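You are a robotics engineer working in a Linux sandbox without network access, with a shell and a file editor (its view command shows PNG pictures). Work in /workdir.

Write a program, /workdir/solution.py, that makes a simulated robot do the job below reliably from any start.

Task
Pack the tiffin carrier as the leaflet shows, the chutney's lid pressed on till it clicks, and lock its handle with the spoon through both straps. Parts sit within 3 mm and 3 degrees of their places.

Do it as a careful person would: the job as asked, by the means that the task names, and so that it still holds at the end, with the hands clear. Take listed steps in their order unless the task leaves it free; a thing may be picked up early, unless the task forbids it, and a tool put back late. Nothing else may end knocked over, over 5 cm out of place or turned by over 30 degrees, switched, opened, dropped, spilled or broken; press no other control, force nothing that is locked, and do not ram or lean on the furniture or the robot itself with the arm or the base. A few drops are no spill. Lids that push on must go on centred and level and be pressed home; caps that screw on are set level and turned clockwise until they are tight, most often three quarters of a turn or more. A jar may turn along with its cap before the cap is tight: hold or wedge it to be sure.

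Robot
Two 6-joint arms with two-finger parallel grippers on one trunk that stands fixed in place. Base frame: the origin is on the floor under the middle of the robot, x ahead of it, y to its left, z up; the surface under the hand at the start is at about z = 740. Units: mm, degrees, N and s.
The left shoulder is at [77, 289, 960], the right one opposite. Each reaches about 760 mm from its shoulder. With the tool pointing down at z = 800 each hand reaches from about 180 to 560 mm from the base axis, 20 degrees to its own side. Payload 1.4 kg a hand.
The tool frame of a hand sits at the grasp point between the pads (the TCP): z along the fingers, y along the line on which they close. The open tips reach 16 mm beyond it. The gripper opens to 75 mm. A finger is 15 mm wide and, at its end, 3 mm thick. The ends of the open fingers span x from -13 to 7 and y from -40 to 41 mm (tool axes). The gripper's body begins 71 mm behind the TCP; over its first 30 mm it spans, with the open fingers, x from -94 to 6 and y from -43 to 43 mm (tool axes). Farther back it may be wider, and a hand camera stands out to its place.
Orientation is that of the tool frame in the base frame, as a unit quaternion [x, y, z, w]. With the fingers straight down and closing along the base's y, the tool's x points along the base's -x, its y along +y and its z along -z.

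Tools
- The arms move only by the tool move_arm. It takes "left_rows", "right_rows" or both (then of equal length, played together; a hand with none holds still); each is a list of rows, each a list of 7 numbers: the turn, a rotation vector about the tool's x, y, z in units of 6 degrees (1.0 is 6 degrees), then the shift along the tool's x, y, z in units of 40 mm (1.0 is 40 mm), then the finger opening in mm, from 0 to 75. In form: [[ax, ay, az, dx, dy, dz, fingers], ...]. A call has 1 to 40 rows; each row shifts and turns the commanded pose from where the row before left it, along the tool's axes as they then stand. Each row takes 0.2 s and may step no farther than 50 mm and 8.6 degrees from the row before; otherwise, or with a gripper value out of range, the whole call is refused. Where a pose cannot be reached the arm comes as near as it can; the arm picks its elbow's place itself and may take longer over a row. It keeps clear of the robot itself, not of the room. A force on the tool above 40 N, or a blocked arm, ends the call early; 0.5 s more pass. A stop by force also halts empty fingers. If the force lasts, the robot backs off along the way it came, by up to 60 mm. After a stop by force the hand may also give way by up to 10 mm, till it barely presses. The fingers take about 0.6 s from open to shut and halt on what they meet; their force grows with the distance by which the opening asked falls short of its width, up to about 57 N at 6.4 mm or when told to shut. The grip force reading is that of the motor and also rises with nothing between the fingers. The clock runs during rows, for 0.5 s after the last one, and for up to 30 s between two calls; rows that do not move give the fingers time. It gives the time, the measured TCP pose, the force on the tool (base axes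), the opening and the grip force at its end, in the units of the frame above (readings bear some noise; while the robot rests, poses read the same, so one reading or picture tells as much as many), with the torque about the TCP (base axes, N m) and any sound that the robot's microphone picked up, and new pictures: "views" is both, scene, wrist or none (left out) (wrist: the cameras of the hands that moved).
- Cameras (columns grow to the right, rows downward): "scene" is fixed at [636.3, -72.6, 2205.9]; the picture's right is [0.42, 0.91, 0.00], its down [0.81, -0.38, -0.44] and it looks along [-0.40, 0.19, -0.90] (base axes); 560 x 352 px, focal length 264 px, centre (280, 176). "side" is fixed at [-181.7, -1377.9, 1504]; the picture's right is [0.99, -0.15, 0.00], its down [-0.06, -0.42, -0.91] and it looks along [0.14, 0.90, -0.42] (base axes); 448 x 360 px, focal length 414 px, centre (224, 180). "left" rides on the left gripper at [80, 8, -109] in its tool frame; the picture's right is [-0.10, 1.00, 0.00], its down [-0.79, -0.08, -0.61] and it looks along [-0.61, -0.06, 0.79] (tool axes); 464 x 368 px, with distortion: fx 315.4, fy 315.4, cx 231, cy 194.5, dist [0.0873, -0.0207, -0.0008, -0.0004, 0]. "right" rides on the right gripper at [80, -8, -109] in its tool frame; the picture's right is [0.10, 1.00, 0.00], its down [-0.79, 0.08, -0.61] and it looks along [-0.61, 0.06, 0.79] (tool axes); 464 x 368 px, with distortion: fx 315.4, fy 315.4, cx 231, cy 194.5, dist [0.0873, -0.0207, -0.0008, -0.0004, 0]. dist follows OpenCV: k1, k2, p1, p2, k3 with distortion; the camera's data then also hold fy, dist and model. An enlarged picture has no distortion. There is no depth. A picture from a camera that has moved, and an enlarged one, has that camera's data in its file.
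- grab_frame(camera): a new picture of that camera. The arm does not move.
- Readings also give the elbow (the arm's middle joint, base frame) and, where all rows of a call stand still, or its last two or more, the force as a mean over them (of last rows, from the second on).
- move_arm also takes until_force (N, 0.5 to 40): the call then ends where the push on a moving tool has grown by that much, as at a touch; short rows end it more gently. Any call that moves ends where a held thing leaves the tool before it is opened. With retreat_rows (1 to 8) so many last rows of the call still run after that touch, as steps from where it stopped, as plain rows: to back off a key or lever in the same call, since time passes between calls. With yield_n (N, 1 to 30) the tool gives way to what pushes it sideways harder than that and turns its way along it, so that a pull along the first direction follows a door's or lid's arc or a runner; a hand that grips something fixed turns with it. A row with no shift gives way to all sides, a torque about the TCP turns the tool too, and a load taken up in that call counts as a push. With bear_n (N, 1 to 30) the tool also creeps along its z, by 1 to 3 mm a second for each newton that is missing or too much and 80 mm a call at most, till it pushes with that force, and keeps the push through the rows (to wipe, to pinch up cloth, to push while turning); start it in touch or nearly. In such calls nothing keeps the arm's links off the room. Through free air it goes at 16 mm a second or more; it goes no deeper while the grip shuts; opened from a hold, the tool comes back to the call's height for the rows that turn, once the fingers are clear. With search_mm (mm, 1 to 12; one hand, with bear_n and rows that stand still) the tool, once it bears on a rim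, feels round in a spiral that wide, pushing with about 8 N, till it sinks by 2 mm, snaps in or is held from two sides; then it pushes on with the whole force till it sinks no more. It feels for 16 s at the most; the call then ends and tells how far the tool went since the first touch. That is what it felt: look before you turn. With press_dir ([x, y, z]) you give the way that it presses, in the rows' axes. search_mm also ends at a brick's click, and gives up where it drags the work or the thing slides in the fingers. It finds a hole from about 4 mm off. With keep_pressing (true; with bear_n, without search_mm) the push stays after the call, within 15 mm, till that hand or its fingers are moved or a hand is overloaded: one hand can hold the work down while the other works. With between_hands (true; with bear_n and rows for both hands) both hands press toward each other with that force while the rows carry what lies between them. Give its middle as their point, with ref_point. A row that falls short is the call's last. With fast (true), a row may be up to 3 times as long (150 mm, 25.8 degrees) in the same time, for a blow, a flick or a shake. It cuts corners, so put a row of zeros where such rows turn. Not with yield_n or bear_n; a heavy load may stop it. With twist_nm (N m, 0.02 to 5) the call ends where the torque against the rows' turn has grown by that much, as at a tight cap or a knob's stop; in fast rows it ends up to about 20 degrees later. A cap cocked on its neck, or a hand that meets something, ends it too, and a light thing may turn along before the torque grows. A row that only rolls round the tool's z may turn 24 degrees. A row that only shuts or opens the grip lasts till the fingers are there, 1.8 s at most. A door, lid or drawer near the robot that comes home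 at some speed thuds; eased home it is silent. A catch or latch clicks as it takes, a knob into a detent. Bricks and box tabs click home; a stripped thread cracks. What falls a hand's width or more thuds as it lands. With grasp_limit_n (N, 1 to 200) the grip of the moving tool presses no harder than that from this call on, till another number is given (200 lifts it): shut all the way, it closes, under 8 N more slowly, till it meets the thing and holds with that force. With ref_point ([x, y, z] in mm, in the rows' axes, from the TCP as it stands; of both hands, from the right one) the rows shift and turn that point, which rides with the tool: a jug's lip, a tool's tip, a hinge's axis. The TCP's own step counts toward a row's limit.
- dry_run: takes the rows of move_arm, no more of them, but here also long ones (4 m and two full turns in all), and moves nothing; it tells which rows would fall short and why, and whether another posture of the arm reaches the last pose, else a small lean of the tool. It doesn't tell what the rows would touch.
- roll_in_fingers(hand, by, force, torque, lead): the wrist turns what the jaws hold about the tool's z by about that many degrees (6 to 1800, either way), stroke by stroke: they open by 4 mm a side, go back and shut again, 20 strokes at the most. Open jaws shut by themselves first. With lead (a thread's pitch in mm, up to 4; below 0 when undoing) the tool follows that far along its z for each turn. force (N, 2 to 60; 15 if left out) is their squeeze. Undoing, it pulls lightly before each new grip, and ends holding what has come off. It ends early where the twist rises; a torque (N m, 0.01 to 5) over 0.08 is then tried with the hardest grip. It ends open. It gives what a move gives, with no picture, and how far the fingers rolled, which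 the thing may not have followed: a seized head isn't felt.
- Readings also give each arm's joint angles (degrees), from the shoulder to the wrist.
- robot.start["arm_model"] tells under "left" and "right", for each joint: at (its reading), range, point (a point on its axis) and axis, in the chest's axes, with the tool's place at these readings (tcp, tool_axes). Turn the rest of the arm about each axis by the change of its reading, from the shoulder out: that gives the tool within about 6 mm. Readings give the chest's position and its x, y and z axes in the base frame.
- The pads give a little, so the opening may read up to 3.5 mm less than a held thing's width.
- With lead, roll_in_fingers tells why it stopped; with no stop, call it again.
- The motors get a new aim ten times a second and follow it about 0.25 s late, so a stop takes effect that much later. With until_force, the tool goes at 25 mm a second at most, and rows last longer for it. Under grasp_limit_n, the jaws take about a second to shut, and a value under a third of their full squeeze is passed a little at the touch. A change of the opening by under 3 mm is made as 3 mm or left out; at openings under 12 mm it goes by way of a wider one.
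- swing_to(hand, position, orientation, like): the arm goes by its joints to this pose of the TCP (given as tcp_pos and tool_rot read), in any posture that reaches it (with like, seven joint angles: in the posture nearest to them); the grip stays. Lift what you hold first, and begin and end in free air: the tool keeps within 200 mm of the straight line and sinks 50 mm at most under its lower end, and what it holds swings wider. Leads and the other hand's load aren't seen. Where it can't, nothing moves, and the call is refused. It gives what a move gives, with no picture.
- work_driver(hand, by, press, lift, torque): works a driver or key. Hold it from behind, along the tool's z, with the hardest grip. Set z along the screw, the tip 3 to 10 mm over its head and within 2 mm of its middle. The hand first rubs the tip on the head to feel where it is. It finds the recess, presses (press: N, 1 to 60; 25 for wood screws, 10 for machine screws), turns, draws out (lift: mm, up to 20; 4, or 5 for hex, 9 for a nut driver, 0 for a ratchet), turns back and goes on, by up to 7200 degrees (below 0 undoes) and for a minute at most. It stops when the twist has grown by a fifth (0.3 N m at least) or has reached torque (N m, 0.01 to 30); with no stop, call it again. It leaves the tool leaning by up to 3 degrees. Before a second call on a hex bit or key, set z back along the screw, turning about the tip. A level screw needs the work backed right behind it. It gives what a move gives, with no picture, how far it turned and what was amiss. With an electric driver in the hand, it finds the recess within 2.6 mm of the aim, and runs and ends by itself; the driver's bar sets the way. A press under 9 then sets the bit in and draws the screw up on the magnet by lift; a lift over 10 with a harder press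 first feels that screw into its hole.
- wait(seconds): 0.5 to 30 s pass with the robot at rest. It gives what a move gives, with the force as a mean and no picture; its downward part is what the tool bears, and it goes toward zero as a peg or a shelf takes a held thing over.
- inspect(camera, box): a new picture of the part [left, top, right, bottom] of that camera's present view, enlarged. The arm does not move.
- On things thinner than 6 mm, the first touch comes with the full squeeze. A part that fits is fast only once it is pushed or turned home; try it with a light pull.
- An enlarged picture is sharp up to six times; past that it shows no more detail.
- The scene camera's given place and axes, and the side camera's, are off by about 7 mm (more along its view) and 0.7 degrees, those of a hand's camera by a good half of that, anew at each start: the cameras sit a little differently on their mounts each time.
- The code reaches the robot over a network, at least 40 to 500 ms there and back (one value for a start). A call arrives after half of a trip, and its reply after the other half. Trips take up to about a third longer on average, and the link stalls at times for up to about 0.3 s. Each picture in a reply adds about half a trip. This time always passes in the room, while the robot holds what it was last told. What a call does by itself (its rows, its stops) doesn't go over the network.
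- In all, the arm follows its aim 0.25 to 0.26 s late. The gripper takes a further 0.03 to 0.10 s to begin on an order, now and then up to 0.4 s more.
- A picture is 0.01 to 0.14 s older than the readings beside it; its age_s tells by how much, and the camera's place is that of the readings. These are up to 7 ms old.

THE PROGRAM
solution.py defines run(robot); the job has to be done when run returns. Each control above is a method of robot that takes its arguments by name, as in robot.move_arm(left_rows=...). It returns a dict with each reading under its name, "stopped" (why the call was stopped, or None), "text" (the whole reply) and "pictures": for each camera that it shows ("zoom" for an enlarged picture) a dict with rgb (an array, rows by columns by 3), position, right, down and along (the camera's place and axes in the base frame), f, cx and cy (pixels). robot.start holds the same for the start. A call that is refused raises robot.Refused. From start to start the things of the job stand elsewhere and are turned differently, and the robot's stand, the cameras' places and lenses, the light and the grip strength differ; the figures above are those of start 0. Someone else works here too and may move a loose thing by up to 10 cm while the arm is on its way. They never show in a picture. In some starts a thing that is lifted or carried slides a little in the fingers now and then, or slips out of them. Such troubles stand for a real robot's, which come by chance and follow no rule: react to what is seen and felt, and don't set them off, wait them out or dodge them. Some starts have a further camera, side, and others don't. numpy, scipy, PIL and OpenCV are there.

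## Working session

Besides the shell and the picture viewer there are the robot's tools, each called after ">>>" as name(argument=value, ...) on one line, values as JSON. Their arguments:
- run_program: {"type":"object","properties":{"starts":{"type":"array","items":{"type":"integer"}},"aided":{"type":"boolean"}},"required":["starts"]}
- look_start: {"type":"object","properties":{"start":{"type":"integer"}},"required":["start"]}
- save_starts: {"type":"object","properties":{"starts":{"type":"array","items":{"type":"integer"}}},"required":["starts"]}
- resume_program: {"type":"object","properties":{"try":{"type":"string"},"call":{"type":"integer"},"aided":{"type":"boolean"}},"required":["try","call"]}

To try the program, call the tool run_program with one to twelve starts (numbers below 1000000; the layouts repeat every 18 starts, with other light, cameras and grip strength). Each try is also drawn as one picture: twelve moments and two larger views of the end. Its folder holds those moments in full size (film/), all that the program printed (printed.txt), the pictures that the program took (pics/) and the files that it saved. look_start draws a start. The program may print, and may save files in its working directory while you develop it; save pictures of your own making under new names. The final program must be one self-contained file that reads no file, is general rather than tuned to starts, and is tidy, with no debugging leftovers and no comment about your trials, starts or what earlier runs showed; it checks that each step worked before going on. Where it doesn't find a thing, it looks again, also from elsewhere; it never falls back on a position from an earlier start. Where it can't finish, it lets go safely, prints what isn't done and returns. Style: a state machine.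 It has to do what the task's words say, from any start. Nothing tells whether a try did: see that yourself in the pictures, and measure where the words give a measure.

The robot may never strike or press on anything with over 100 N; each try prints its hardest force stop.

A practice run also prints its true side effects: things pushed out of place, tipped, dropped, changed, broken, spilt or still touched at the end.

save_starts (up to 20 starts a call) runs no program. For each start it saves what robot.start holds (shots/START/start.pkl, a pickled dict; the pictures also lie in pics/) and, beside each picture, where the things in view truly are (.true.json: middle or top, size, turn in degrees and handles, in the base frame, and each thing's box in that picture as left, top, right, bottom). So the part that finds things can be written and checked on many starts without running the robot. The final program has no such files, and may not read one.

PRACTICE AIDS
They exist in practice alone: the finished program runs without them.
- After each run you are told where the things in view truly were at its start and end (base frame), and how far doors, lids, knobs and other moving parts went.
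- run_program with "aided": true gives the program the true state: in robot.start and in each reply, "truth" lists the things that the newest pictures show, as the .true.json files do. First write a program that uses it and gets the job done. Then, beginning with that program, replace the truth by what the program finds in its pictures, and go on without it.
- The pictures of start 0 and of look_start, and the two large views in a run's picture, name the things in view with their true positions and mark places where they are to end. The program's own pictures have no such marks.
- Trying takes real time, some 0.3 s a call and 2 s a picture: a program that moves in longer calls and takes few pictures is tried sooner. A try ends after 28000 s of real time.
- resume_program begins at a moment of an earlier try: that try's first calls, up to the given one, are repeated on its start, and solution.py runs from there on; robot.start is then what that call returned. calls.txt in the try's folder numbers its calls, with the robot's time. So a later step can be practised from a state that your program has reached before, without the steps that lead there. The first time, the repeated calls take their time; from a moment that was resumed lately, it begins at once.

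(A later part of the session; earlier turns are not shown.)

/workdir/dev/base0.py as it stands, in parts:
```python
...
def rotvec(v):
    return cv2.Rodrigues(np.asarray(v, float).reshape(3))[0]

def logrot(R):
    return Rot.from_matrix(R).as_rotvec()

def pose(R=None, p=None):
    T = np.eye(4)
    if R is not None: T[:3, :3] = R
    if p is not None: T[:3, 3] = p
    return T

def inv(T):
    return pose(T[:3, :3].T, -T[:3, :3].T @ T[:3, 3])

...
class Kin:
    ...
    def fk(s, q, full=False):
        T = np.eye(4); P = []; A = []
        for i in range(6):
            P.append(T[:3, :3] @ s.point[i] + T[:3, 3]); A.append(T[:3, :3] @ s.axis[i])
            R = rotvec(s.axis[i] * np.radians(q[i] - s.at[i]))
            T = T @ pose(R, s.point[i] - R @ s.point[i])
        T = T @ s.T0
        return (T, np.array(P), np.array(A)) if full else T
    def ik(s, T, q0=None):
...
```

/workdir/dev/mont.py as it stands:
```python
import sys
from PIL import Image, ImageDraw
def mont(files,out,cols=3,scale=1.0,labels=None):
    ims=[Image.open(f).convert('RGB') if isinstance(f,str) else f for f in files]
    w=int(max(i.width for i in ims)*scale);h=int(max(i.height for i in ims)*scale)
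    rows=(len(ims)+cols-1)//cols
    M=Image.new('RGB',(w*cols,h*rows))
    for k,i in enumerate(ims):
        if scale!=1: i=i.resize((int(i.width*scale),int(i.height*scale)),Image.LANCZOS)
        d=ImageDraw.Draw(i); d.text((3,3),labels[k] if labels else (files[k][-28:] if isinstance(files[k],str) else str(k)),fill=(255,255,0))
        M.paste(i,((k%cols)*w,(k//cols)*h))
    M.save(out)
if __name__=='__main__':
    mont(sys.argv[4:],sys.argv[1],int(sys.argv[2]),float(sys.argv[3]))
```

>>> run_program(starts=[12,0,4], aided=true)

```text
start 12: the program ran to its end; ended at 685 s after 405 calls; force stops 0; side effects: none; picture: runs/005_start12/film.png
truly, at the start (base frame, mm): carrier frame middle [490.0, 10.0, 824.0], turned -77.0 degrees; tiffin tin middle [360.0, 174.0, 763.0], turned 84.0 degrees; tiffin tin middle [340.0, 334.0, 763.0], turned 94.0 degrees; tiffin tin middle [540.0, 418.0, 763.0], turned -31.0 degrees; shallow tiffin lid middle [556.0, 171.0, 748.0], turned -81.0 degrees; fried paddu dumpling middle [352.0, -145.0, 757.0], turned -96.0 degrees; fried paddu dumpling middle [508.0, -128.0, 757.0], turned -81.0 degrees; fried paddu dumpling middle [366.0, -222.0, 757.0], turned -103.0 degrees; fried paddu dumpling middle [430.0, -161.0, 757.0], turned 15.0 degrees; small idli middle [514.0, -396.0, 753.0], turned 135.0 degrees; small idli middle [431.0, -288.0, 754.0], turned -6.0 degrees; small idli middle [501.0, -233.0, 754.0], turned -83.0 degrees; boondi laddu middle [667.0, -255.0, 755.0], turned 119.0 degrees; boondi laddu middle [723.0, -325.0, 755.0], turned 136.0 degrees; chutney cup middle [355.0, 50.0, 754.0], turned 86.0 degrees; carrier handle middle [666.0, 33.0, 763.0], turned 86.0 degrees
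truly, at the end (base frame, mm): carrier frame middle [490.0, 10.0, 824.0], turned -77.0 degrees; tiffin tin middle [360.0, 174.0, 763.0], turned 84.0 degrees; tiffin tin middle [340.0, 334.0, 763.0], turned 94.0 degrees; tiffin tin middle [540.0, 418.0, 763.0], turned -31.0 degrees; shallow tiffin lid middle [556.0, 171.0, 748.0], turned -81.0 degrees; fried paddu dumpling middle [352.0, -145.0, 757.0], turned -96.0 degrees; fried paddu dumpling middle [508.0, -128.0, 757.0], turned -81.0 degrees; fried paddu dumpling middle [366.0, -222.0, 757.0], turned -103.0 degrees; fried paddu dumpling middle [430.0, -161.0, 757.0], turned 15.0 degrees; small idli middle [514.0, -396.0, 753.0], turned 135.0 degrees; small idli middle [431.0, -288.0, 754.0], turned -6.0 degrees; small idli middle [501.0, -233.0, 754.0], turned -83.0 degrees; boondi laddu middle [667.0, -255.0, 755.0], turned 119.0 degrees; boondi laddu middle [723.0, -325.0, 755.0], turned 136.0 degrees; chutney cup middle [355.0, 50.0, 754.0], turned 86.0 degrees; carrier handle middle [666.0, 33.0, 763.0], turned 86.0 degrees
141.8 1009.3] err [-0.5 -1.2 -0.1] [ 0.3  0.9 -0.4] F [2.8, 1.1, 2.0] w 75.0 0.1 q [ 38.1 -20.2 124.1  31.9 102.7 -13.5] 
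649.4 right cmd [ 283.5   31.1 1009.4] err [ 0.1 -1.6  1.6] [ 0.3  0.4 -0. ] F [0.9, 1.7, 0.4] w 75.0 0.0 q [ 66.1  14.5  84.9  65.2 129.1  80.6] 
652.5 right cmd [ 280.1   30.8 1010. ] err [-1.7  0.3  2.9] [ 0.1 -0.8 -0.2] F [-3.5, -3.8, -3.1] w 75.0 0.1 q [51.5 19.7 74.1 75.6 92.7 80.8] 
655.7 right cmd [ 348.1 -157.6 1005. ] err [-2.1  2.3  0.1] [0.5 0.8 0.2] F [4.2, 2.8, 2.8] w 75.0 0.0 q [ 27.9  -4.8 104.8  54.9 101.   37.2] 
658.6 right cmd [ 423.2 -274.2 1007. ] err [-1.7  0.3  0.5] [ 0.1 -0.4 -0.2] F [-7.4, -0.7, -4.3] w 75.0 0.0 q [  7.5  21.4  72.1  77.1 101.2  15. ] 
663.3 right cmd [412.   -9.1 972.7] err [-2.3 -3.5  4.3] [0.7 0.4 0.1] F [-1.8, -4.6, -1.6] w 75.0 0.1 q [ 46.5  33.3  63.5  73.6 123.6  82.5] 
668.8 right cmd [ 489.6 -236.1 1032.7] err [-2.2  0.3 -2.3] [-0.1  0.7 -0.1] F [3.4, 1.8, 1.2] w 75.0 0.1 q [ 17.2  10.4  89.9  40.9 111.8  -4.7] 
671.5 right cmd [4.479e+02 7.000e-01 9.822e+02] err [ 0.5 -3.   6.7] [ 0.2 -0.7 -0.3] F [-0.2, -1.2, 1.2] w 75.0 0.0 q [ 34.8  13.2 101.2  13.7  83.6   5.8] 
672.7 right cmd [418.    1.8 972.9] err [ 2.8  1.2 -2.7] [ 0.1 -0.1  0.1] F [3.7, 2.1, -0.7] w 75.0 0.1 q [ 37.8  12.4 103.9  15.9  86.    8.8] 
673.8 right cmd [4.479e+02 7.000e-01 9.822e+02] err [-5.2 -2.4  2.8] [-0.1  0.5 -0.1] F [-4.5, -1.7, -1.1] w 75.0 0.1 q [ 35.1  13.  101.6  14.5  83.4   6.2] 
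675.0 right cmd [478.   -3.3 991.9] err [-4.9 -2.4  0.2] [ 0.1  0.7 -0.3] F [-4.5, -2.6, -1.8] w 75.0 0.1 q [32.1 15.7 98.8 11.2 80.4  3.5] 
676.1 right cmd [4.479e+02 7.000e-01 9.822e+02] err [ 5.1  0.  -0.1] [ 0.4 -0.1  0. ] F [4.3, 2.1, -0.1] w 75.0 0.1 q [ 34.4  14.8 100.6  13.1  82.6   5.8] 
677.3 right cmd [418.    1.8 972.9] err [5.1 1.3 1.9] [ 0.5 -0.3  0.2] F [4.1, 2.1, 0.3] w 75.0 0.1 q [ 37.6  12.3 103.3  16.1  85.8   8.7] 
678.4 right cmd [4.479e+02 7.000e-01 9.822e+02] err [-5.8 -2.9  1. ] [-0.1  0.3 -0.3] F [-4.6, -1.9, -1.7] w 75.0 0.0 q [ 35.1  12.9 102.3  13.9  83.6   6.4] 
679.6 right cmd [478.   -3.3 991.9] err [-5.8 -1.6 -0.9] [-0.3  0.7 -0.3] F [-5.0, -1.7, -0.5] w 75.0 0.0 q [32.3 15.8 98.9 11.3 80.8  3.4] 
680.7 right cmd [4.479e+02 7.000e-01 9.822e+02] err [ 5.5  0.2 -0. ] [ 0.3 -0.2 -0. ] F [4.4, 2.9, 1.0] w 75.0 0.0 q [ 34.5  15.  100.2  13.3  82.9   5.8] 
684.7 right cmd [ 355.3 -437.7 1109.2] err [ 3.3  1.  -6. ] [0.8 0.6 0.2] F [1.0, 1.2, -2.2] w 75.0 0.1 q [-24.9  -9.2  90.4  59.6  89.6   0.2]

start 0: the program ran to its end; ended at 664 s after 405 calls; force stops 0; side effects: none; picture: runs/005_start0/film.png
truly, at the start (base frame, mm): carrier frame middle [400.0, 45.0, 824.0], turned -77.0 degrees; tiffin tin middle [242.0, 222.0, 763.0], turned 77.0 degrees; tiffin tin middle [258.0, 403.0, 763.0], turned 105.0 degrees; tiffin tin middle [424.0, 420.0, 763.0], turned 96.0 degrees; shallow tiffin lid middle [396.0, 254.0, 748.0], turned 90.0 degrees; fried paddu dumpling middle [223.0, -103.0, 757.0], turned -90.0 degrees; fried paddu dumpling middle [301.0, -208.0, 757.0], turned -8.0 degrees; fried paddu dumpling middle [393.0, -349.0, 753.0], turned -135.0 degrees; fried paddu dumpling middle [550.0, -273.0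, 753.0], turned 15.0 degrees; small idli middle [297.0, -79.0, 754.0], turned 14.0 degrees; small idli middle [204.0, -273.0, 754.0], turned 3.0 degrees; small idli middle [391.0, -93.0, 754.0], turned -115.0 degrees; boondi laddu middle [376.0, -195.0, 759.0], turned 169.0 degrees; boondi laddu middle [503.0, -190.0, 755.0], turned 53.0 degrees; chutney cup middle [225.0, 79.0, 754.0], turned 62.0 degrees; carrier handle middle [558.0, 207.0, 763.0], turned 84.0 degrees
truly, at the end (base frame, mm): carrier frame middle [400.0, 45.0, 824.0], turned -77.0 degrees; tiffin tin middle [242.0, 222.0, 763.0], turned 77.0 degrees; tiffin tin middle [258.0, 403.0, 763.0], turned 105.0 degrees; tiffin tin middle [424.0, 420.0, 763.0], turned 96.0 degrees; shallow tiffin lid middle [396.0, 254.0, 748.0], turned 90.0 degrees; fried paddu dumpling middle [223.0, -103.0, 757.0], turned -90.0 degrees; fried paddu dumpling middle [301.0, -208.0, 757.0], turned -8.0 degrees; fried paddu dumpling middle [393.0, -349.0, 753.0], turned -135.0 degrees; fried paddu dumpling middle [550.0, -273.0, 753.0], turned 15.0 degrees; small idli middle [297.0, -79.0, 754.0], turned 14.0 degrees; small idli middle [204.0, -273.0, 754.0], turned 3.0 degrees; small idli middle [391.0, -93.0, 754.0], turned -115.0 degrees; boondi laddu middle [376.0, -195.0, 759.0], turned 169.0 degrees; boondi laddu middle [503.0, -190.0, 755.0], turned 53.0 degrees; chutney cup middle [225.0, 79.0, 754.0], turned 62.0 degrees; carrier handle middle [558.0, 207.0, 763.0], turned 84.0 degrees
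8 -141.8 1009.3] err [ 1.6 -0.  -0.9] [ 0.5  0.7 -0.5] F [2.0, 0.2, 1.6] w 75.1 0.0 q [ 38.2 -19.8 124.2  31.1 102.8 -13.5] 
630.2 right cmd [ 283.5   31.1 1009.4] err [0.7 0.1 1.6] [0.6 0.  0.1] F [0.3, -2.4, -0.3] w 75.1 0.1 q [ 66.2  14.5  85.   64.6 129.3  80.5] 
633.2 right cmd [ 280.1   30.8 1010. ] err [-0.3 -0.2  2.1] [ 0.5 -0.5 -0.3] F [-3.6, -2.0, -1.9] w 75.1 0.2 q [51.1 19.7 74.2 75.4 92.3 80.5] 
636.4 right cmd [ 348.1 -157.6 1005. ] err [-1.   3.4 -2.8] [ 0.2  0.9 -0.2] F [2.3, 2.1, 1.9] w 75.1 0.1 q [ 28.   -4.2 104.9  54.6 101.4  37.7] 
639.1 right cmd [ 423.2 -274.2 1007. ] err [-2.5  1.3 -0.5] [-0.  -0.7 -0.4] F [-3.1, -0.5, -1.6] w 75.1 0.0 q [  7.7  21.1  72.8  76.6 101.4  15.3] 
643.7 right cmd [412.   -9.1 972.7] err [-1.6 -1.3  2.9] [0.6 0.5 0.2] F [-3.0, -4.9, -2.8] w 75.1 0.0 q [ 46.6  34.1  62.5  74.  123.5  82.5] 
649.1 right cmd [ 489.6 -236.1 1032.7] err [ 0.9  0.  -4.7] [-0.   0.7 -0.5] F [3.4, 1.7, 1.9] w 75.1 0.1 q [ 17.   11.1  89.5  40.7 111.7  -4.5] 
651.7 right cmd [4.479e+02 7.000e-01 9.822e+02] err [ 1.9 -2.4  5.9] [-0.1 -0.8 -0.6] F [-1.7, -2.1, 0.8] w 75.1 0.1 q [ 34.9  13.6 100.8  13.8  84.1   5.9] 
652.8 right cmd [418.    1.8 972.9] err [ 4.3  2.5 -1. ] [ 0.2 -0.2  0.2] F [2.2, -0.2, -1.6] w 75.1 0.0 q [ 37.8  12.6 103.4  16.   85.9   8.7] 
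653.8 right cmd [4.479e+02 7.000e-01 9.822e+02] err [-6.2 -2.9  0.1] [-0.2  0.4 -0.4] F [-4.3, -3.2, -1.1] w 75.1 0.1 q [ 35.3  12.9 102.4  13.9  83.9   6.4] 
654.9 right cmd [477.9  -3.3 991.9] err [-7.5 -1.9 -1.1] [-0.2  0.6 -0.3] F [-0.3, 0.3, -0.1] w 75.1 0.0 q [32.4 15.4 99.6 10.8 80.8  3.5] 
655.9 right cmd [4.479e+02 7.000e-01 9.822e+02] err [ 1.9  2.2 -0.5] [ 0.2 -0.3  0. ] F [4.2, 1.6, 0.2] w 75.1 0.0 q [ 35.1  14.5 100.9  12.9  83.4   6. ] 
657.1 right cmd [418.    1.8 972.9] err [2.9 2.7 0.9] [ 0.5 -0.4  0.3] F [3.6, 3.4, 0.3] w 75.1 0.0 q [ 37.9  12.1 103.8  15.8  86.    8.8] 
658.1 right cmd [4.479e+02 7.000e-01 9.822e+02] err [-5.9 -2.1 -0.3] [-0.3  0.4 -0.4] F [-4.6, -1.7, -1.6] w 75.1 0.0 q [ 35.4  13.  102.3  13.9  84.    6.5] 
659.2 right cmd [477.9  -3.3 991.9] err [-7.4 -4.7 -1.5] [-0.2  0.9 -0.5] F [-4.6, -2.7, -1.6] w 75.1 0.1 q [32.  15.2 99.8 11.  80.4  3.5] 
660.2 right cmd [4.479e+02 7.000e-01 9.822e+02] err [ 2.3 -0.4 -1.2] [ 0.3 -0.4  0.5] F [4.1, 3.0, 0.7] w 75.1 0.1 q [ 34.7  14.3 101.6  12.4  82.8   5.5] 
664.2 right cmd [ 355.3 -437.7 1109.3] err [ 2.   0.1 -7.6] [0.5 0.  0.1] F [2.6, 0.0, 1.0] w 75.1 0.0 q [-25.1 -10.1  91.8  58.6  89.6   0.2]

start 4: the program ran to its end; ended at 650 s after 405 calls; force stops 0; side effects: none; picture: runs/005_start4/film.png
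truly, at the start (base frame, mm): carrier frame middle [466.0, 66.0, 824.0], turned -92.0 degrees; tiffin tin middle [351.0, 227.0, 763.0], turned 95.0 degrees; tiffin tin middle [341.0, 396.0, 763.0], turned 100.0 degrees; tiffin tin middle [508.0, 407.0, 763.0], turned 79.0 degrees; shallow tiffin lid middle [521.0, 228.0, 748.0], turned 96.0 degrees; fried paddu dumpling middle [340.0, -53.0, 755.0], turned -58.0 degrees; fried paddu dumpling middle [508.0, -262.0, 757.0], turned 59.0 degrees; fried paddu dumpling middle [328.0, -300.0, 757.0], turned -14.0 degrees; fried paddu dumpling middle [412.0, -64.0, 757.0], turned 44.0 degrees; small idli middle [423.0, -252.0, 754.0], turned 85.0 degrees; small idli middle [401.0, -320.0, 754.0], turned -83.0 degrees; small idli middle [487.0, -110.0, 754.0], turned 138.0 degrees; boondi laddu middle [489.0, -190.0, 759.0], turned 175.0 degrees; boondi laddu middle [598.0, -298.0, 755.0], turned 101.0 degrees; chutney cup middle [637.0, 7.0, 754.0], turned 81.0 degrees; carrier handle middle [646.0, 257.0, 763.0], turned 83.0 degrees
truly, at the end (base frame, mm): carrier frame middle [466.0, 66.0, 824.0], turned -92.0 degrees; tiffin tin middle [351.0, 227.0, 763.0], turned 95.0 degrees; tiffin tin middle [341.0, 396.0, 763.0], turned 100.0 degrees; tiffin tin middle [508.0, 407.0, 763.0], turned 79.0 degrees; shallow tiffin lid middle [521.0, 228.0, 748.0], turned 96.0 degrees; fried paddu dumpling middle [340.0, -53.0, 755.0], turned -58.0 degrees; fried paddu dumpling middle [508.0, -262.0, 757.0], turned 59.0 degrees; fried paddu dumpling middle [328.0, -300.0, 757.0], turned -14.0 degrees; fried paddu dumpling middle [412.0, -64.0, 757.0], turned 44.0 degrees; small idli middle [423.0, -252.0, 754.0], turned 85.0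 degrees; small idli middle [401.0, -320.0, 754.0], turned -83.0 degrees; small idli middle [487.0, -110.0, 754.0], turned 138.0 degrees; boondi laddu middle [489.0, -190.0, 759.0], turned 175.0 degrees; boondi laddu middle [598.0, -298.0, 755.0], turned 101.0 degrees; chutney cup middle [637.0, 7.0, 754.0], turned 81.0 degrees; carrier handle middle [646.0, 257.0, 763.0], turned 83.0 degrees
.8 -141.8 1009.3] err [-0.8 -0.1 -0.7] [ 0.3  0.7 -0.1] F [3.4, 1.2, 2.2] w 74.9 0.0 q [ 38.4 -20.2 124.3  31.6 102.9 -13.6] 
616.4 right cmd [ 283.5   31.1 1009.4] err [ 0.  -1.9  0.8] [ 0.7  0.2 -0. ] F [0.2, -4.3, -2.1] w 74.9 0.0 q [ 66.2  14.1  85.6  64.6 129.2  80.7] 
619.3 right cmd [ 280.1   30.8 1010. ] err [-1.9 -0.5  2.2] [ 0.5 -0.8  0.1] F [-3.2, -3.1, -3.1] w 74.9 0.0 q [51.3 19.5 74.6 75.2 92.5 80.4] 
622.4 right cmd [ 348.1 -157.6 1005. ] err [-1.9  1.7 -0.2] [0.4 0.8 0. ] F [2.4, 2.8, 2.1] w 74.9 0.0 q [ 27.7  -4.7 104.8  55.  101.   37.2] 
625.1 right cmd [ 423.1 -274.2 1007. ] err [-1.8  0.5  1.3] [ 0.2 -0.7 -0.2] F [-4.7, 0.3, -2.2] w 74.9 0.0 q [  7.5  21.1  72.3  76.9 101.2  14.9] 
629.6 right cmd [412.   -9.1 972.7] err [-2.5 -3.5  3.3] [0.4 0.5 0. ] F [-2.5, -4.5, -2.5] w 74.9 0.0 q [ 46.5  33.6  63.2  73.9 123.7  82.6] 
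634.9 right cmd [ 489.6 -236.1 1032.7] err [-0.8 -0.1 -2.7] [ 0.   0.7 -0.4] F [3.3, 2.3, 2.1] w 74.9 0.0 q [ 17.1  10.7  89.5  41.1 111.7  -4.6] 
637.4 right cmd [4.479e+02 7.000e-01 9.822e+02] err [ 1.6 -4.9  7.2] [ 0.2 -0.9 -0.5] F [0.0, 0.0, 2.3] w 74.9 0.0 q [ 34.5  13.  101.4  13.6  83.4   5.7] 
638.5 right cmd [418.    1.8 972.9] err [ 4.6 -0.3 -2.7] [ 0.1 -0.1  0.2] F [3.5, 1.4, -1.5] w 74.9 0.1 q [ 37.5  12.4 104.   15.8  85.8   8.5] 
639.4 right cmd [4.479e+02 7.000e-01 9.822e+02] err [-6.2 -2.6  0.7] [-0.2  0.7 -0.3] F [-4.6, -1.6, -0.3] w 74.9 0.0 q [ 35.2  13.  102.   14.3  83.6   6.5] 
640.5 right cmd [478.   -3.3 991.9] err [-6.  -2.6 -0.8] [-0.   0.7 -0.3] F [-4.8, -2.0, -1.3] w 74.9 0.0 q [32.1 15.5 99.3 10.9 80.5  3.5] 
641.5 right cmd [4.479e+02 7.000e-01 9.822e+02] err [ 5.   0.6 -1.9] [ 0.3 -0.2  0.1] F [4.0, 1.9, 0.4] w 74.9 0.0 q [ 34.6  14.9 100.8  12.7  82.9   5.7] 
642.5 right cmd [418.    1.8 972.9] err [4.3 1.1 0.7] [ 0.2 -0.6  0.2] F [2.6, 2.2, 0.2] w 74.9 0.0 q [ 37.7  12.1 103.7  15.8  86.1   8.6] 
643.6 right cmd [4.479e+02 7.000e-01 9.822e+02] err [-5.3 -2.2  0.4] [-0.1  0.6 -0.2] F [-1.6, 0.8, 0.0] w 74.9 0.2 q [ 35.1  13.2 101.8  14.3  83.5   6.4] 
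644.7 right cmd [478.   -3.3 991.9] err [-6.2 -2.1 -1.2] [-0.1  0.8 -0.5] F [-3.2, -1.7, -1.2] w 74.9 0.2 q [32.2 15.7 99.1 11.1 80.7  3.7] 
645.7 right cmd [4.479e+02 7.000e-01 9.822e+02] err [ 4.1  0.6 -1.3] [ 0.3 -0.3  0.1] F [3.2, 1.6, 0.1] w 74.9 0.1 q [ 34.7  14.8 100.9  12.7  83.    5.8] 
649.6 right cmd [ 355.2 -437.7 1109.3] err [ 2.2  1.3 -6.7] [0.9 0.3 0.2] F [1.1, 0.5, -2.8] w 74.9 0.0 q [-25.   -9.6  91.   59.3  89.4   0.3]
```

```bash
cd /workdir; grep -c "out of reach" runs/005*/printed.txt; grep "{" runs/005*/printed.txt | cut -c1-400 | head; cat > dev/a1.py <<'E'
import sys; sys.path.insert(0,'dev')
from base0 import *
np.set_printoptions(suppress=True,linewidth=160,precision=2)
for run in ('005_start12','005_start0','005_start4'):
    D=pickle.load(open(f'runs/{run}/log.pkl','rb'))
    for h in ('left','right'):
        k=Kin(D['model'][h],np.array([0,0,960.]),np.eye(3))
        E=[];C=[];Q=[]
        for p in D['log']:
            if p['cam']!=h: continue
            r=p['reading'];q=np.array(r[h+'_joint angles'])[[0,1,3,4,5,6]]
            T=pose(Rot.from_quat(r[h+'_tool_rot']).as_matrix(),r[h+'_tcp_pos']);F=k.fk(q)
            E.append(np.r_[T[:3,3]-F[:3,3],np.degrees(logrot(T[:3,:3]@F[:3,:3].T))])
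            X=inv(T)@pose(np.array([p['right'],p['down'],p['along']]).T,p['position'])
            C.append(np.r_[X[:3,3],np.degrees(logrot(X[:3,:3]))])
            Q.append((p['tag'],q-k.ik(p['cmd'][h],q)))
        print(run,h,'fk err',np.mean(E,0),np.std(E,0));print('  cam',np.mean(C,0),np.std(C,0))
        for t in ('r','h1','h-1'):
            a=np.array([q for tt,q in Q if tt==t]);print('  ',t,a.mean(0),a.std(0),np.abs(a).max(0))
E
python3 dev/a1.py; python3 dev/mont.py dev/m1.png 4 1 $(ls runs/005_start0/pics/*left.png | sed -n '3,8p') $(ls runs/005_start4/pics/*right.png | sed -n '3,8p')
```

```text
runs/005_start0/printed.txt:0
runs/005_start12/printed.txt:0
runs/005_start4/printed.txt:0
005_start12 left fk err [ 0.04  0.03 -0.03 -0.   -0.   -0.  ] [0.21 0.21 0.27 0.06 0.07 0.06]
  cam [  80.87    7.66 -109.57  -28.49  -31.38   91.73] [0.2  0.21 0.19 0.06 0.06 0.04]
   r [-0.   -0.12 -0.19  0.32 -0.06 -0.05] [0.37 0.55 0.65 0.54 0.48 0.43] [0.95 1.07 1.32 1.39 1.13 1.04]
   h1 [ 0.48 -0.24  0.01  1.08  0.38  0.42] [0.15 0.17 0.13 0.19 0.15 0.19] [0.69 0.46 0.26 1.48 0.56 0.61]
   h-1 [-0.35  0.63 -0.93 -0.16 -0.54 -0.47] [0.28 0.15 0.25 0.28 0.19 0.26] [0.82 0.84 1.29 0.67 0.87 1.09]
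005_start12 right fk err [-0.05 -0.04  0.04 -0.01  0.01 -0.  ] [0.19 0.21 0.28 0.05 0.05 0.06]
  cam [  80.58   -7.42 -110.41  -30.59  -27.74   81.04] [0.18 0.21 0.17 0.05 0.06 0.05]
   r [-0.13 -0.22  0.22 -0.02 -0.18 -0.03] [0.33 0.6  0.71 0.58 0.51 0.47] [0.92 1.56 1.6  1.22 1.03 1.02]
   h1 [ 0.2  -0.91  0.89  0.5   0.23  0.31] [0.28 0.39 0.53 0.64 0.3  0.22] [0.78 1.64 2.22 1.19 0.75 0.72]
   h-1 [-0.48  0.42 -0.41 -0.52 -0.57 -0.39] [0.2  0.3  0.7  0.45 0.13 0.19] [0.91 0.91 1.62 1.45 0.74 0.71]
005_start0 left fk err [-0.03  0.03 -0.04 -0.    0.   -0.01] [0.19 0.26 0.23 0.06 0.06 0.06]
  cam [  80.85    7.7  -109.58  -28.36  -31.34   91.84] [0.2  0.19 0.2  0.07 0.07 0.05]
   r [ 0.02 -0.08 -0.24  0.4  -0.04  0.01] [0.28 0.64 0.99 0.69 0.49 0.44] [0.57 1.94 4.08 2.38 0.92 0.86]
   h1 [ 0.36 -0.35  0.36  0.81  0.33  0.38] [0.27 0.37 0.47 0.22 0.11 0.29] [0.74 0.94 1.43 1.07 0.52 0.9 ]
   h-1 [-0.12  0.56 -0.76 -0.24 -0.39 -0.22] [0.36 0.35 0.79 0.4  0.22 0.35] [0.62 1.15 2.21 1.   0.71 0.65]
005_start0 right fk err [-0.04 -0.1   0.    0.    0.   -0.02] [0.2  0.21 0.29 0.05 0.06 0.06]
  cam [  80.6    -7.46 -110.44  -30.54  -27.69   81.2 ] [0.18 0.22 0.17 0.05 0.07 0.05]
   r [-0.14 -0.26  0.34 -0.18 -0.15  0.04] [0.32 0.61 0.75 0.68 0.51 0.48] [1.1  1.14 1.76 1.36 1.23 1.04]
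   h1 [ 0.23 -0.84  0.82  0.49  0.51  0.42] [0.28 0.31 0.75 0.24 0.2  0.25] [0.8  1.22 1.62 0.9  0.87 0.83]
   h-1 [-0.11  0.42 -0.07 -0.78 -0.29 -0.18] [0.42 0.53 0.91 0.58 0.41 0.31] [1.   1.76 2.11 1.83 0.77 0.6 ]
005_start4 left fk err [-0.06 -0.03 -0.05 -0.    0.01  0.  ] [0.21 0.2  0.25 0.06 0.06 0.06]
  cam [  80.86    7.7  -109.59  -28.44  -31.41   91.82] [0.16 0.19 0.17 0.06 0.06 0.05]
   r [ 0.06  0.09 -0.4   0.34  0.03  0.04] [0.35 0.59 0.68 0.6  0.48 0.38] [0.8  1.25 2.08 2.01 0.83 0.7 ]
   h1 [ 0.36 -0.28  0.11  0.68  0.41  0.24] [0.16 0.22 0.33 0.2  0.24 0.23] [0.55 0.73 0.72 0.98 0.65 0.53]
   h-1 [-0.21  0.79 -1.   -0.09 -0.24 -0.17] [0.17 0.18 0.37 0.21 0.15 0.19] [0.55 1.05 1.51 0.51 0.56 0.52]
005_start4 right fk err [-0.01  0.04 -0.05 -0.01  0.01 -0.  ] [0.18 0.2  0.26 0.05 0.06 0.06]
  cam [  80.6    -7.43 -110.4   -30.56  -27.79   81.13] [0.21 0.21 0.24 0.06 0.05 0.05]
   r [-0.23 -0.29  0.31 -0.06 -0.19 -0.08] [0.29 0.64 0.75 0.65 0.45 0.45] [0.83 1.79 2.27 1.18 0.93 0.92]
   h1 [ 0.1  -0.66  0.55  0.6   0.21  0.41] [0.28 0.28 0.4  0.22 0.25 0.13] [0.53 1.11 0.91 0.82 0.55 0.63]
   h-1 [-0.43  0.42 -0.15 -0.57 -0.45 -0.33] [0.15 0.27 0.7  0.37 0.16 0.12] [0.73 0.79 1.86 1.16 0.73 0.52]
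```

View /workdir/dev/m1.png

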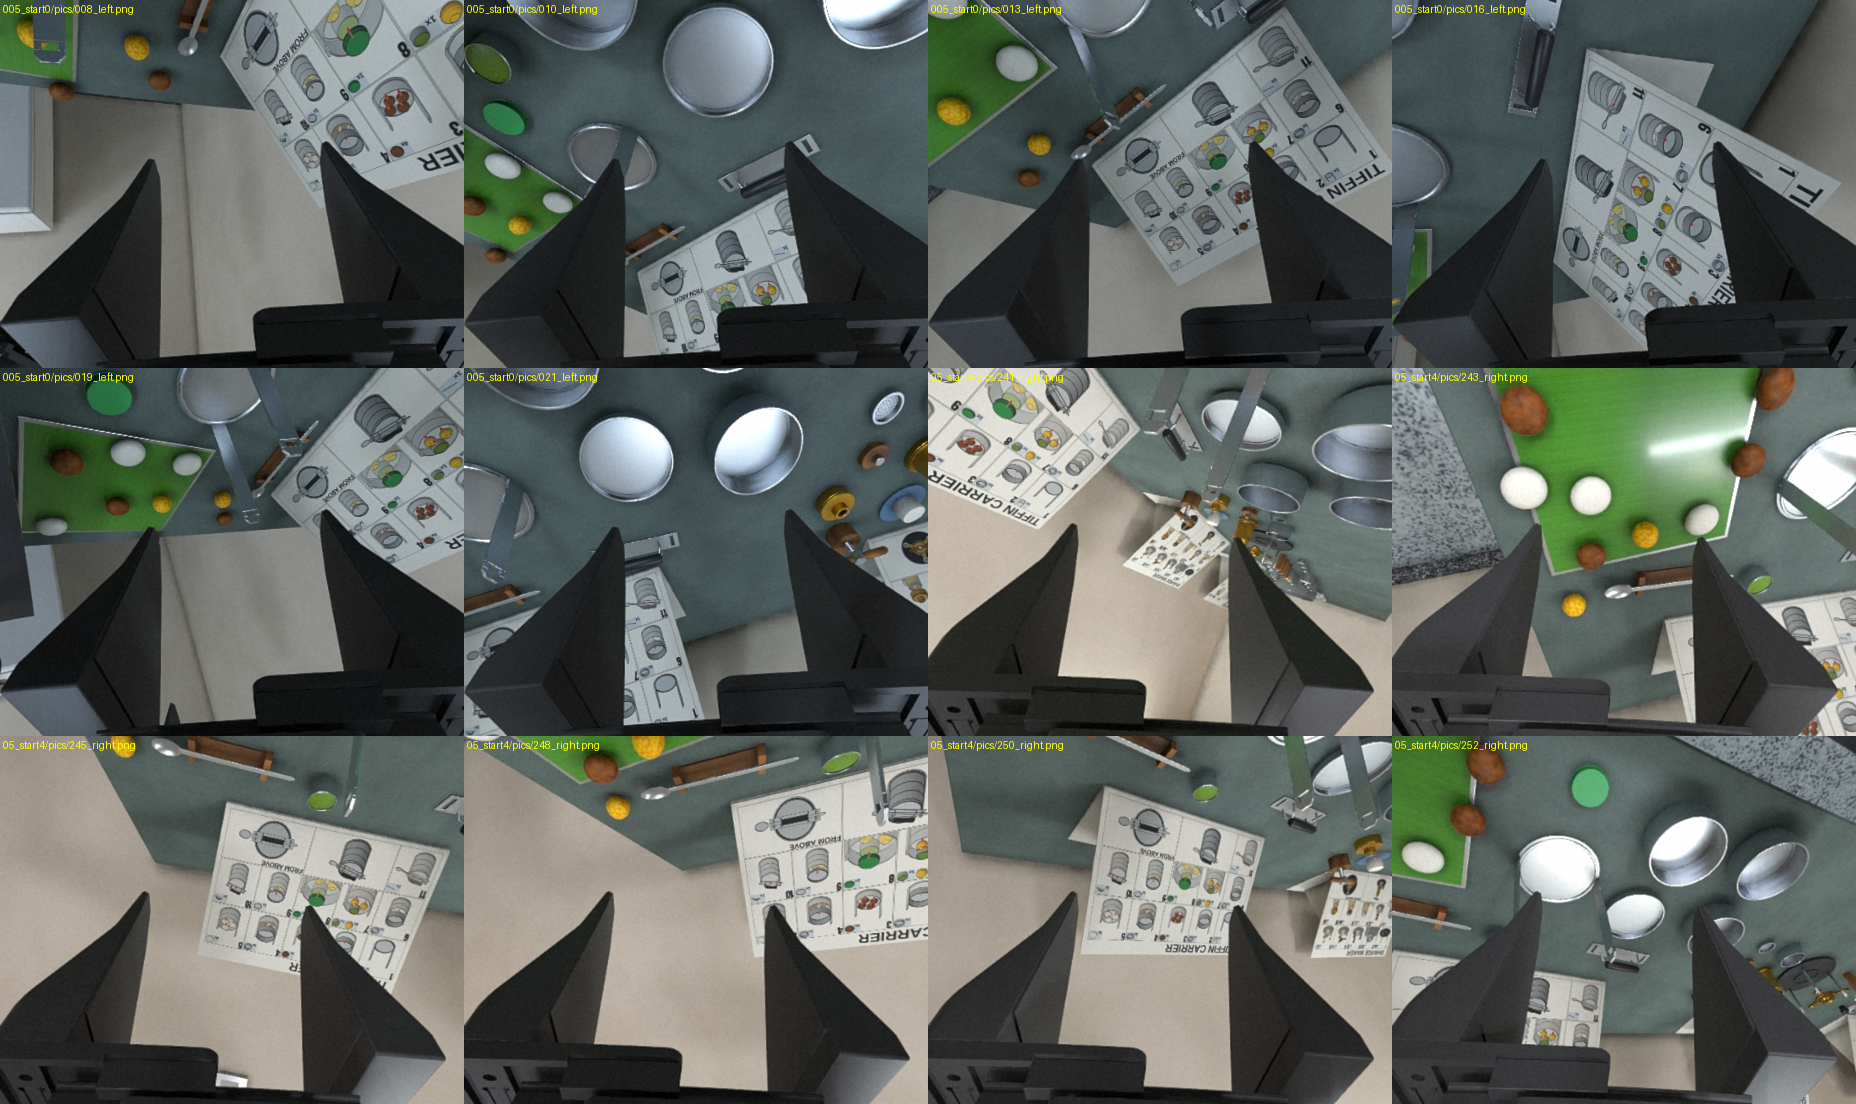

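```bash
cd /workdir && cat > dev/sfm.py <<'E'
import sys; sys.path.insert(0,'dev')
from base0 import *
import scipy.sparse as sp, scipy.sparse.linalg as spl
np.set_printoptions(suppress=True,linewidth=160,precision=2)
def Kof(p): return np.array([[p['f'],0,p['cx']],[0,p.get('fy',p['f']),p['cy']],[0,0,1]])
def camT(p): return pose(Rot.from_matrix(np.array([p['right'],p['down'],p['along']]).T).as_matrix(),p['position'])
def norm(p,uv): return cv2.undistortPoints(np.asarray(uv,float).reshape(-1,1,2)+OFF,Kof(p),np.array(p.get('dist',np.zeros(5)))).reshape(-1,2)
OFF=0.5
def skew(v):
    S=np.zeros(v.shape[:-1]+(3,3));S[...,0,1]=-v[...,2];S[...,0,2]=v[...,1];S[...,1,2]=-v[...,0];return S-np.swapaxes(S,-1,-2)
def tri(Ts,xy):
    d=np.einsum('nij,nj->ni',Ts[:,:3,:3],np.c_[xy,np.ones(len(xy))]);d/=np.linalg.norm(d,axis=1)[:,None]
    A=np.eye(3)-d[:,:,None]*d[:,None,:]
    return np.linalg.solve(A.sum(0)+1e-9*np.eye(3),np.einsum('nij,nj->i',A,Ts[:,:3,3])),np.linalg.eigvalsh(A.sum(0))[0]
def main(run):
    D=pickle.load(open(f'runs/{run}/log.pkl','rb'));L=D['log']
    masks={}
    for h in('left','right'):
        g=np.array([p['rgb'].max(2) for p in L if p['cam']==h]);m=(np.percentile(g,60,axis=0)<65).astype(np.uint8);m[310:]=1
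        masks[h]=1-cv2.dilate(m,np.ones((13,13),np.uint8))
    sift=cv2.SIFT_create(700,contrastThreshold=0.02,enable_precise_upscale=True)
    F=[]
    for p in L:
        kp,d=sift.detectAndCompute(cv2.cvtColor(p['rgb'],cv2.COLOR_RGB2GRAY),masks[p['cam']])
        d=np.sqrt(d/d.sum(1,keepdims=True));F.append((norm(p,[k.pt for k in kp]),d))
    T0=np.array([camT(p) for p in L]);n=len(L)
    par={}
    def find(a):
        while par.setdefault(a,a)!=a: par[a]=par.setdefault(par[a],par[a]);a=par[a]
        return a
    edges=[]
    for i in range(n):
        for j in range(i):
            S=F[i][1]@F[j][1].T
            if min(S.shape)<10: continue
            b=S.argmax(1);s1=S[np.arange(len(b)),b];mut=S.argmax(0)[b]==np.arange(len(b));S[np.arange(len(b)),b]=0;s2=S.max(1)
            ok=np.where(mut&((1-s1)<0.5*(1-s2)))[0]
            if len(ok)<14: continue
            E,m=cv2.findEssentialMat(F[i][0][ok],F[j][0][b[ok]],np.eye(3),cv2.RANSAC,0.99,0.8/315,200)
            if m is None or m.sum()<12 or m.mean()<.5: continue
            for a in ok[m.ravel()>0]: edges.append((-s1[a],(i,a),(j,b[a])))
    ims={}
    for _,a,b in sorted(edges):
        ra,rb=find(a),find(b)
        if ra==rb: continue
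        A,B=ims.setdefault(ra,{a[0]}),ims.setdefault(rb,{b[0]})
        if A&B: continue
        par[ra]=rb;B|=A
    tr={}
    for a in list(par): tr.setdefault(find(a),[]).append(a)
    X=[];ci=[];pi=[];xy=[];anch=[]
    for t in tr.values():
        if len(t)<4: continue
        c=[a for a,_ in t];u=np.array([F[a][0][b] for a,b in t]);x,e=tri(T0[c],u)
        if e<0.05 or (np.einsum('ni,ni->n',x-T0[c,:3,3],T0[c,:3,2])<80).any(): continue
        ci+=c;pi+=[len(X)]*len(c);xy+=list(u);X.append(x);anch.append(0)
    # food anchors
    for k in range(5,14):
        x=np.array(L[0]['truth'][k]['centre']);name=L[0]['truth'][k]['name']
        for i,p in enumerate(L):
            bx=p['truth'][k].get('box')
            if not bx or bx[0]<6 or bx[1]<6 or bx[2]>457 or bx[3]>300 or not masks[p['cam']][bx[1]-3:bx[3]+3,bx[0]-3:bx[2]+3].all(): continue
            c=p['rgb'][bx[1]-4:bx[3]+5,bx[0]-4:bx[2]+5].astype(np.float32)
            s=c.min(2) if 'idli' in name else (c[...,0]-c[...,1]*.5-c[...,2]*.5)/(c.sum(2)+20) if 0 else (c[...,0]-c[...,1])/(c[...,0]+c[...,1]+10)
            if 'idli' in name: continue
            s=cv2.resize(cv2.GaussianBlur(s,(0,0),.7),None,fx=4,fy=4)
            th=(np.median(np.r_[s[0],s[-1],s[:,0],s[:,-1]])+np.median(s[s.shape[0]*2//5:s.shape[0]*3//5,s.shape[1]*2//5:s.shape[1]*3//5]))/2
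            cs,_=cv2.findContours((s>th).astype(np.uint8),cv2.RETR_EXTERNAL,cv2.CHAIN_APPROX_NONE)
            if not cs: continue
            cc=max(cs,key=cv2.contourArea)
            if len(cc)<30 or cv2.contourArea(cc)<.96*cv2.contourArea(cv2.convexHull(cc)): continue
            (u,v),(a,b),_=cv2.fitEllipse(cc)
            z=(x-T0[i,:3,3])@T0[i,:3,2]
            if not .8<np.sqrt(a*b)/4*z/315/35<1.25: continue
            ci.append(i);pi.append(len(X));xy.append(norm(p,[(u+.5)/4-.5+bx[0]-4,(v+.5)/4-.5+bx[1]-4])[0])
        X.append(x);anch.append(1)
    X=np.array(X);X0=X.copy();ci=np.array(ci);pi=np.array(pi);xy=np.array(xy);anch=np.array(anch);T=T0.copy();m=len(X);N=len(ci)
    for it,c in enumerate([30,20,10,10,5,5,3,2,1,1,.7,.7,.7,.7,.7,.7]):
        R=T[ci,:3,:3];d=X[pi]-T[ci,:3,3];y=np.einsum('nji,nj->ni',R,d);y[:,2]=np.maximum(y[:,2],20);r=315*(y[:,:2]/y[:,2:]-xy)
        P=np.zeros((N,2,3));P[:,0,0]=P[:,1,1]=1/y[:,2];P[:,:,2]=-y[:,:2]/y[:,2:]**2;JX=315*P@np.swapaxes(R,1,2)
        J=np.concatenate([-JX,JX@skew(d),JX],2);e=np.linalg.norm(r,axis=1);w=np.sqrt(1/(1+(e/c)**2))/(.4*c)
        cols=np.concatenate([ci[:,None]*6+np.arange(6),6*n+pi[:,None]*3+np.arange(3)],1)
        A=sp.csr_matrix(((J*w[:,None,None]).ravel(),(np.repeat(np.arange(2*N),9),np.repeat(cols,2,0).ravel())),shape=(2*N,6*n+3*m))
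        pw=np.r_[np.tile([1/60**2]*3+[1/.4**2]*3,n),np.repeat(np.where(anch,1/.5**2,1e-6),3)]
        pr=np.r_[np.array([np.r_[a[:3,3]-b[:3,3],logrot(a[:3,:3]@b[:3,:3].T)] for a,b in zip(T,T0)]).ravel(),((X-X0)*anch[:,None]).ravel()]
        H=(A.T@A+sp.diags(pw)).tocsr();g=A.T@(r*w[:,None]).ravel()+pw*pr
        V=sp.bsr_matrix(H[6*n:,6*n:],blocksize=(3,3));V.data=np.linalg.inv(V.data);W=H[:6*n,6*n:];WV=W@V
        S=(H[:6*n,:6*n]-WV@W.T).toarray();dc=-np.linalg.solve(S,g[:6*n]-WV@g[6*n:]);dx=-V@(g[6*n:]+W.T@dc)
        X+=dx.reshape(-1,3)
        for i in range(n): T[i,:3,3]+=dc[6*i:6*i+3];T[i,:3,:3]=rotvec(dc[6*i+3:6*i+6])@T[i,:3,:3]
    print(run,m,N,'median px',np.median(e),'anchor',np.median(e[anch[pi]==1]),(anch[pi]==1).sum());print((X-X0)[anch==1].T)
    C=np.linalg.inv(S);info=[H[6*i:6*i+6,6*i:6*i+6].toarray() for i in range(n)]
    pickle.dump(dict(T=T,T0=T0,X=X,info=info,C=C,S=S),open(f'runs/{run}/sfm.pkl','wb'))
if __name__=='__main__':
    for r in sys.argv[1:]: main(r)
E
export OMP_NUM_THREADS=1 OPENBLAS_NUM_THREADS=1; time (python3 dev/sfm.py 005_start12 005_start4 & python3 dev/sfm.py 005_start0; wait)
```

```text
005_start0 2705 57567 median px 0.37667574981970947 anchor nan 0
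[[0. 0. 0. 0. 0. 0. 0. 0. 0.]
 [0. 0. 0. 0. 0. 0. 0. 0. 0.]
 [0. 0. 0. 0. 0. 0. 0. 0. 0.]]
005_start12 2290 46062 median px 0.3770655755321064 anchor nan 0
[[0. 0. 0. 0. 0. 0. 0. 0. 0.]
 [0. 0. 0. 0. 0. 0. 0. 0. 0.]
 [0. 0. 0. 0. 0. 0. 0. 0. 0.]]
005_start4 2353 46926 median px 0.39248684523958643 anchor nan 0
[[0. 0. 0. 0. 0. 0. 0. 0. 0.]
 [0. 0. 0. 0. 0. 0. 0. 0. 0.]
 [0. 0. 0. 0. 0. 0. 0. 0. 0.]]
numpy/_core/fromnumeric.py:3860: RuntimeWarning: Mean of empty slice.
  return _methods._mean(a, axis=axis, dtype=dtype,
numpy/_core/_methods.py:144: RuntimeWarning: invalid value encountered in scalar divide
  ret = ret.dtype.type(ret / rcount)
numpy/_core/fromnumeric.py:3860: RuntimeWarning: Mean of empty slice.
  return _methods._mean(a, axis=axis, dtype=dtype,
numpy/_core/_methods.py:144: RuntimeWarning: invalid value encountered in scalar divide
  ret = ret.dtype.type(ret / rcount)

real	2m12.875s
user	3m28.513s
sys	0m2.073s
```

```bash
cd /workdir && python3 - <<'E'
import pickle
L=pickle.load(open('runs/005_start0/log.pkl','rb'))['log']
print(L[1]['truth'][5:8], L[1]['reading']['truth'][5:7])
E
cat > dev/a2.py <<'E'
import sys; sys.path.insert(0,'dev')
from sfm import *
for run in ('005_start12','005_start0','005_start4'):
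    D=pickle.load(open(f'runs/{run}/log.pkl','rb'));S=pickle.load(open(f'runs/{run}/sfm.pkl','rb'))
    for h in('left','right'):
        E=np.array([np.r_[a[:3,3]-b[:3,3],np.degrees(logrot(a[:3,:3]@b[:3,:3].T))] for a,b,p in zip(S['T'],S['T0'],D['log']) if p['cam']==h])
        print(run,h,np.median(E,0),E.std(0))
        if run=='005_start0': print(E[13:18]); print(E[31:36])
E
python3 dev/a2.py
```

```text
[{'name': 'fried paddu dumpling', 'centre': [223.0, -103.0, 757.0], 'size': [40.0, 38.0, 26.0], 'yaw': -90.0, 'tilt': 0, 'foot_top_z': [744.0, 770.0]}, {'name': 'fried paddu dumpling', 'centre': [301.0, -208.0, 757.0], 'size': [40.0, 38.0, 26.0], 'yaw': -8.0, 'tilt': 0, 'foot_top_z': [744.0, 770.0]}, {'name': 'fried paddu dumpling', 'centre': [393.0, -349.0, 753.0], 'size': [40.0, 38.0, 26.0], 'yaw': -135.0, 'tilt': 0, 'foot_top_z': [740.0, 766.0]}] [{'name': 'fried paddu dumpling', 'centre': [223.0, -103.0, 757.0], 'size': [40.0, 38.0, 26.0], 'yaw': -90.0, 'tilt': 0, 'foot_top_z': [744.0, 770.0]}, {'name': 'fried paddu dumpling', 'centre': [301.0, -208.0, 757.0], 'size': [40.0, 38.0, 26.0], 'yaw': -8.0, 'tilt': 0, 'foot_top_z': [744.0, 770.0]}]
005_start12 left [-0.69 -6.99 -1.04  0.96 -0.59 -2.68] [3.73 5.04 3.97 0.69 0.6  0.43]
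005_start12 right [ 2.19  6.16  0.72 -0.91 -0.1   1.29] [3.34 7.47 5.11 0.35 0.46 0.27]
005_start0 left [ 1.23 -3.95 -1.46 -0.27  0.29 -0.01] [2.4  1.83 2.25 0.41 0.55 0.22]
[[ 0.99 -2.89 -0.98 -0.46 -0.18 -0.07]
 [ 0.82 -3.39 -1.64 -0.46 -0.29 -0.04]
 [ 0.75 -2.08 -1.22 -0.48 -0.33  0.21]
 [ 0.97 -3.21 -1.4  -0.47 -0.26 -0.04]
 [ 0.81 -2.06 -1.05 -0.42 -0.26  0.26]]
[[ 1.   -5.07 -2.84 -0.31  0.26  0.09]
 [ 1.1  -5.72 -1.68 -0.31  0.4  -0.16]
 [ 1.51 -4.77 -2.1  -0.41  0.4  -0.  ]
 [ 1.53 -5.46 -1.83 -0.36  0.39 -0.22]
 [ 1.6  -5.02 -1.86 -0.4   0.39  0.07]]
005_start0 right [-0.8   3.93  2.21  2.53 -1.2  -0.06] [3.25 2.3  3.11 0.96 0.79 0.41]
[[-4.58  5.15  2.25  2.52 -0.6   0.16]
 [-4.15  4.61  2.75  2.51 -0.54  0.18]
 [-3.77  3.84  3.17  2.53 -0.54  0.01]
 [-4.67  5.19  3.01  2.49 -0.54  0.14]
 [-3.5   4.02  2.7   2.55 -0.55  0.01]]
[[ 4.17  3.77 -2.64  2.86 -0.27 -0.78]
 [ 4.55  4.77 -2.59  2.8  -0.34 -0.74]
 [ 6.02  3.86 -3.37  2.8  -0.16 -0.87]
 [ 3.72  4.84 -2.71  2.81 -0.31 -0.73]
 [ 3.15  4.11 -2.77  2.79 -0.26 -0.7 ]]
005_start4 left [ 4.58  1.9  -0.26  3.17  3.65  0.77] [ 7.78 10.39  5.08  2.68  1.29  0.21]
005_start4 right [-4.26 -0.74  0.96 -1.82 -2.08  2.83] [4.02 4.75 3.64 0.9  0.85 0.31]
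```

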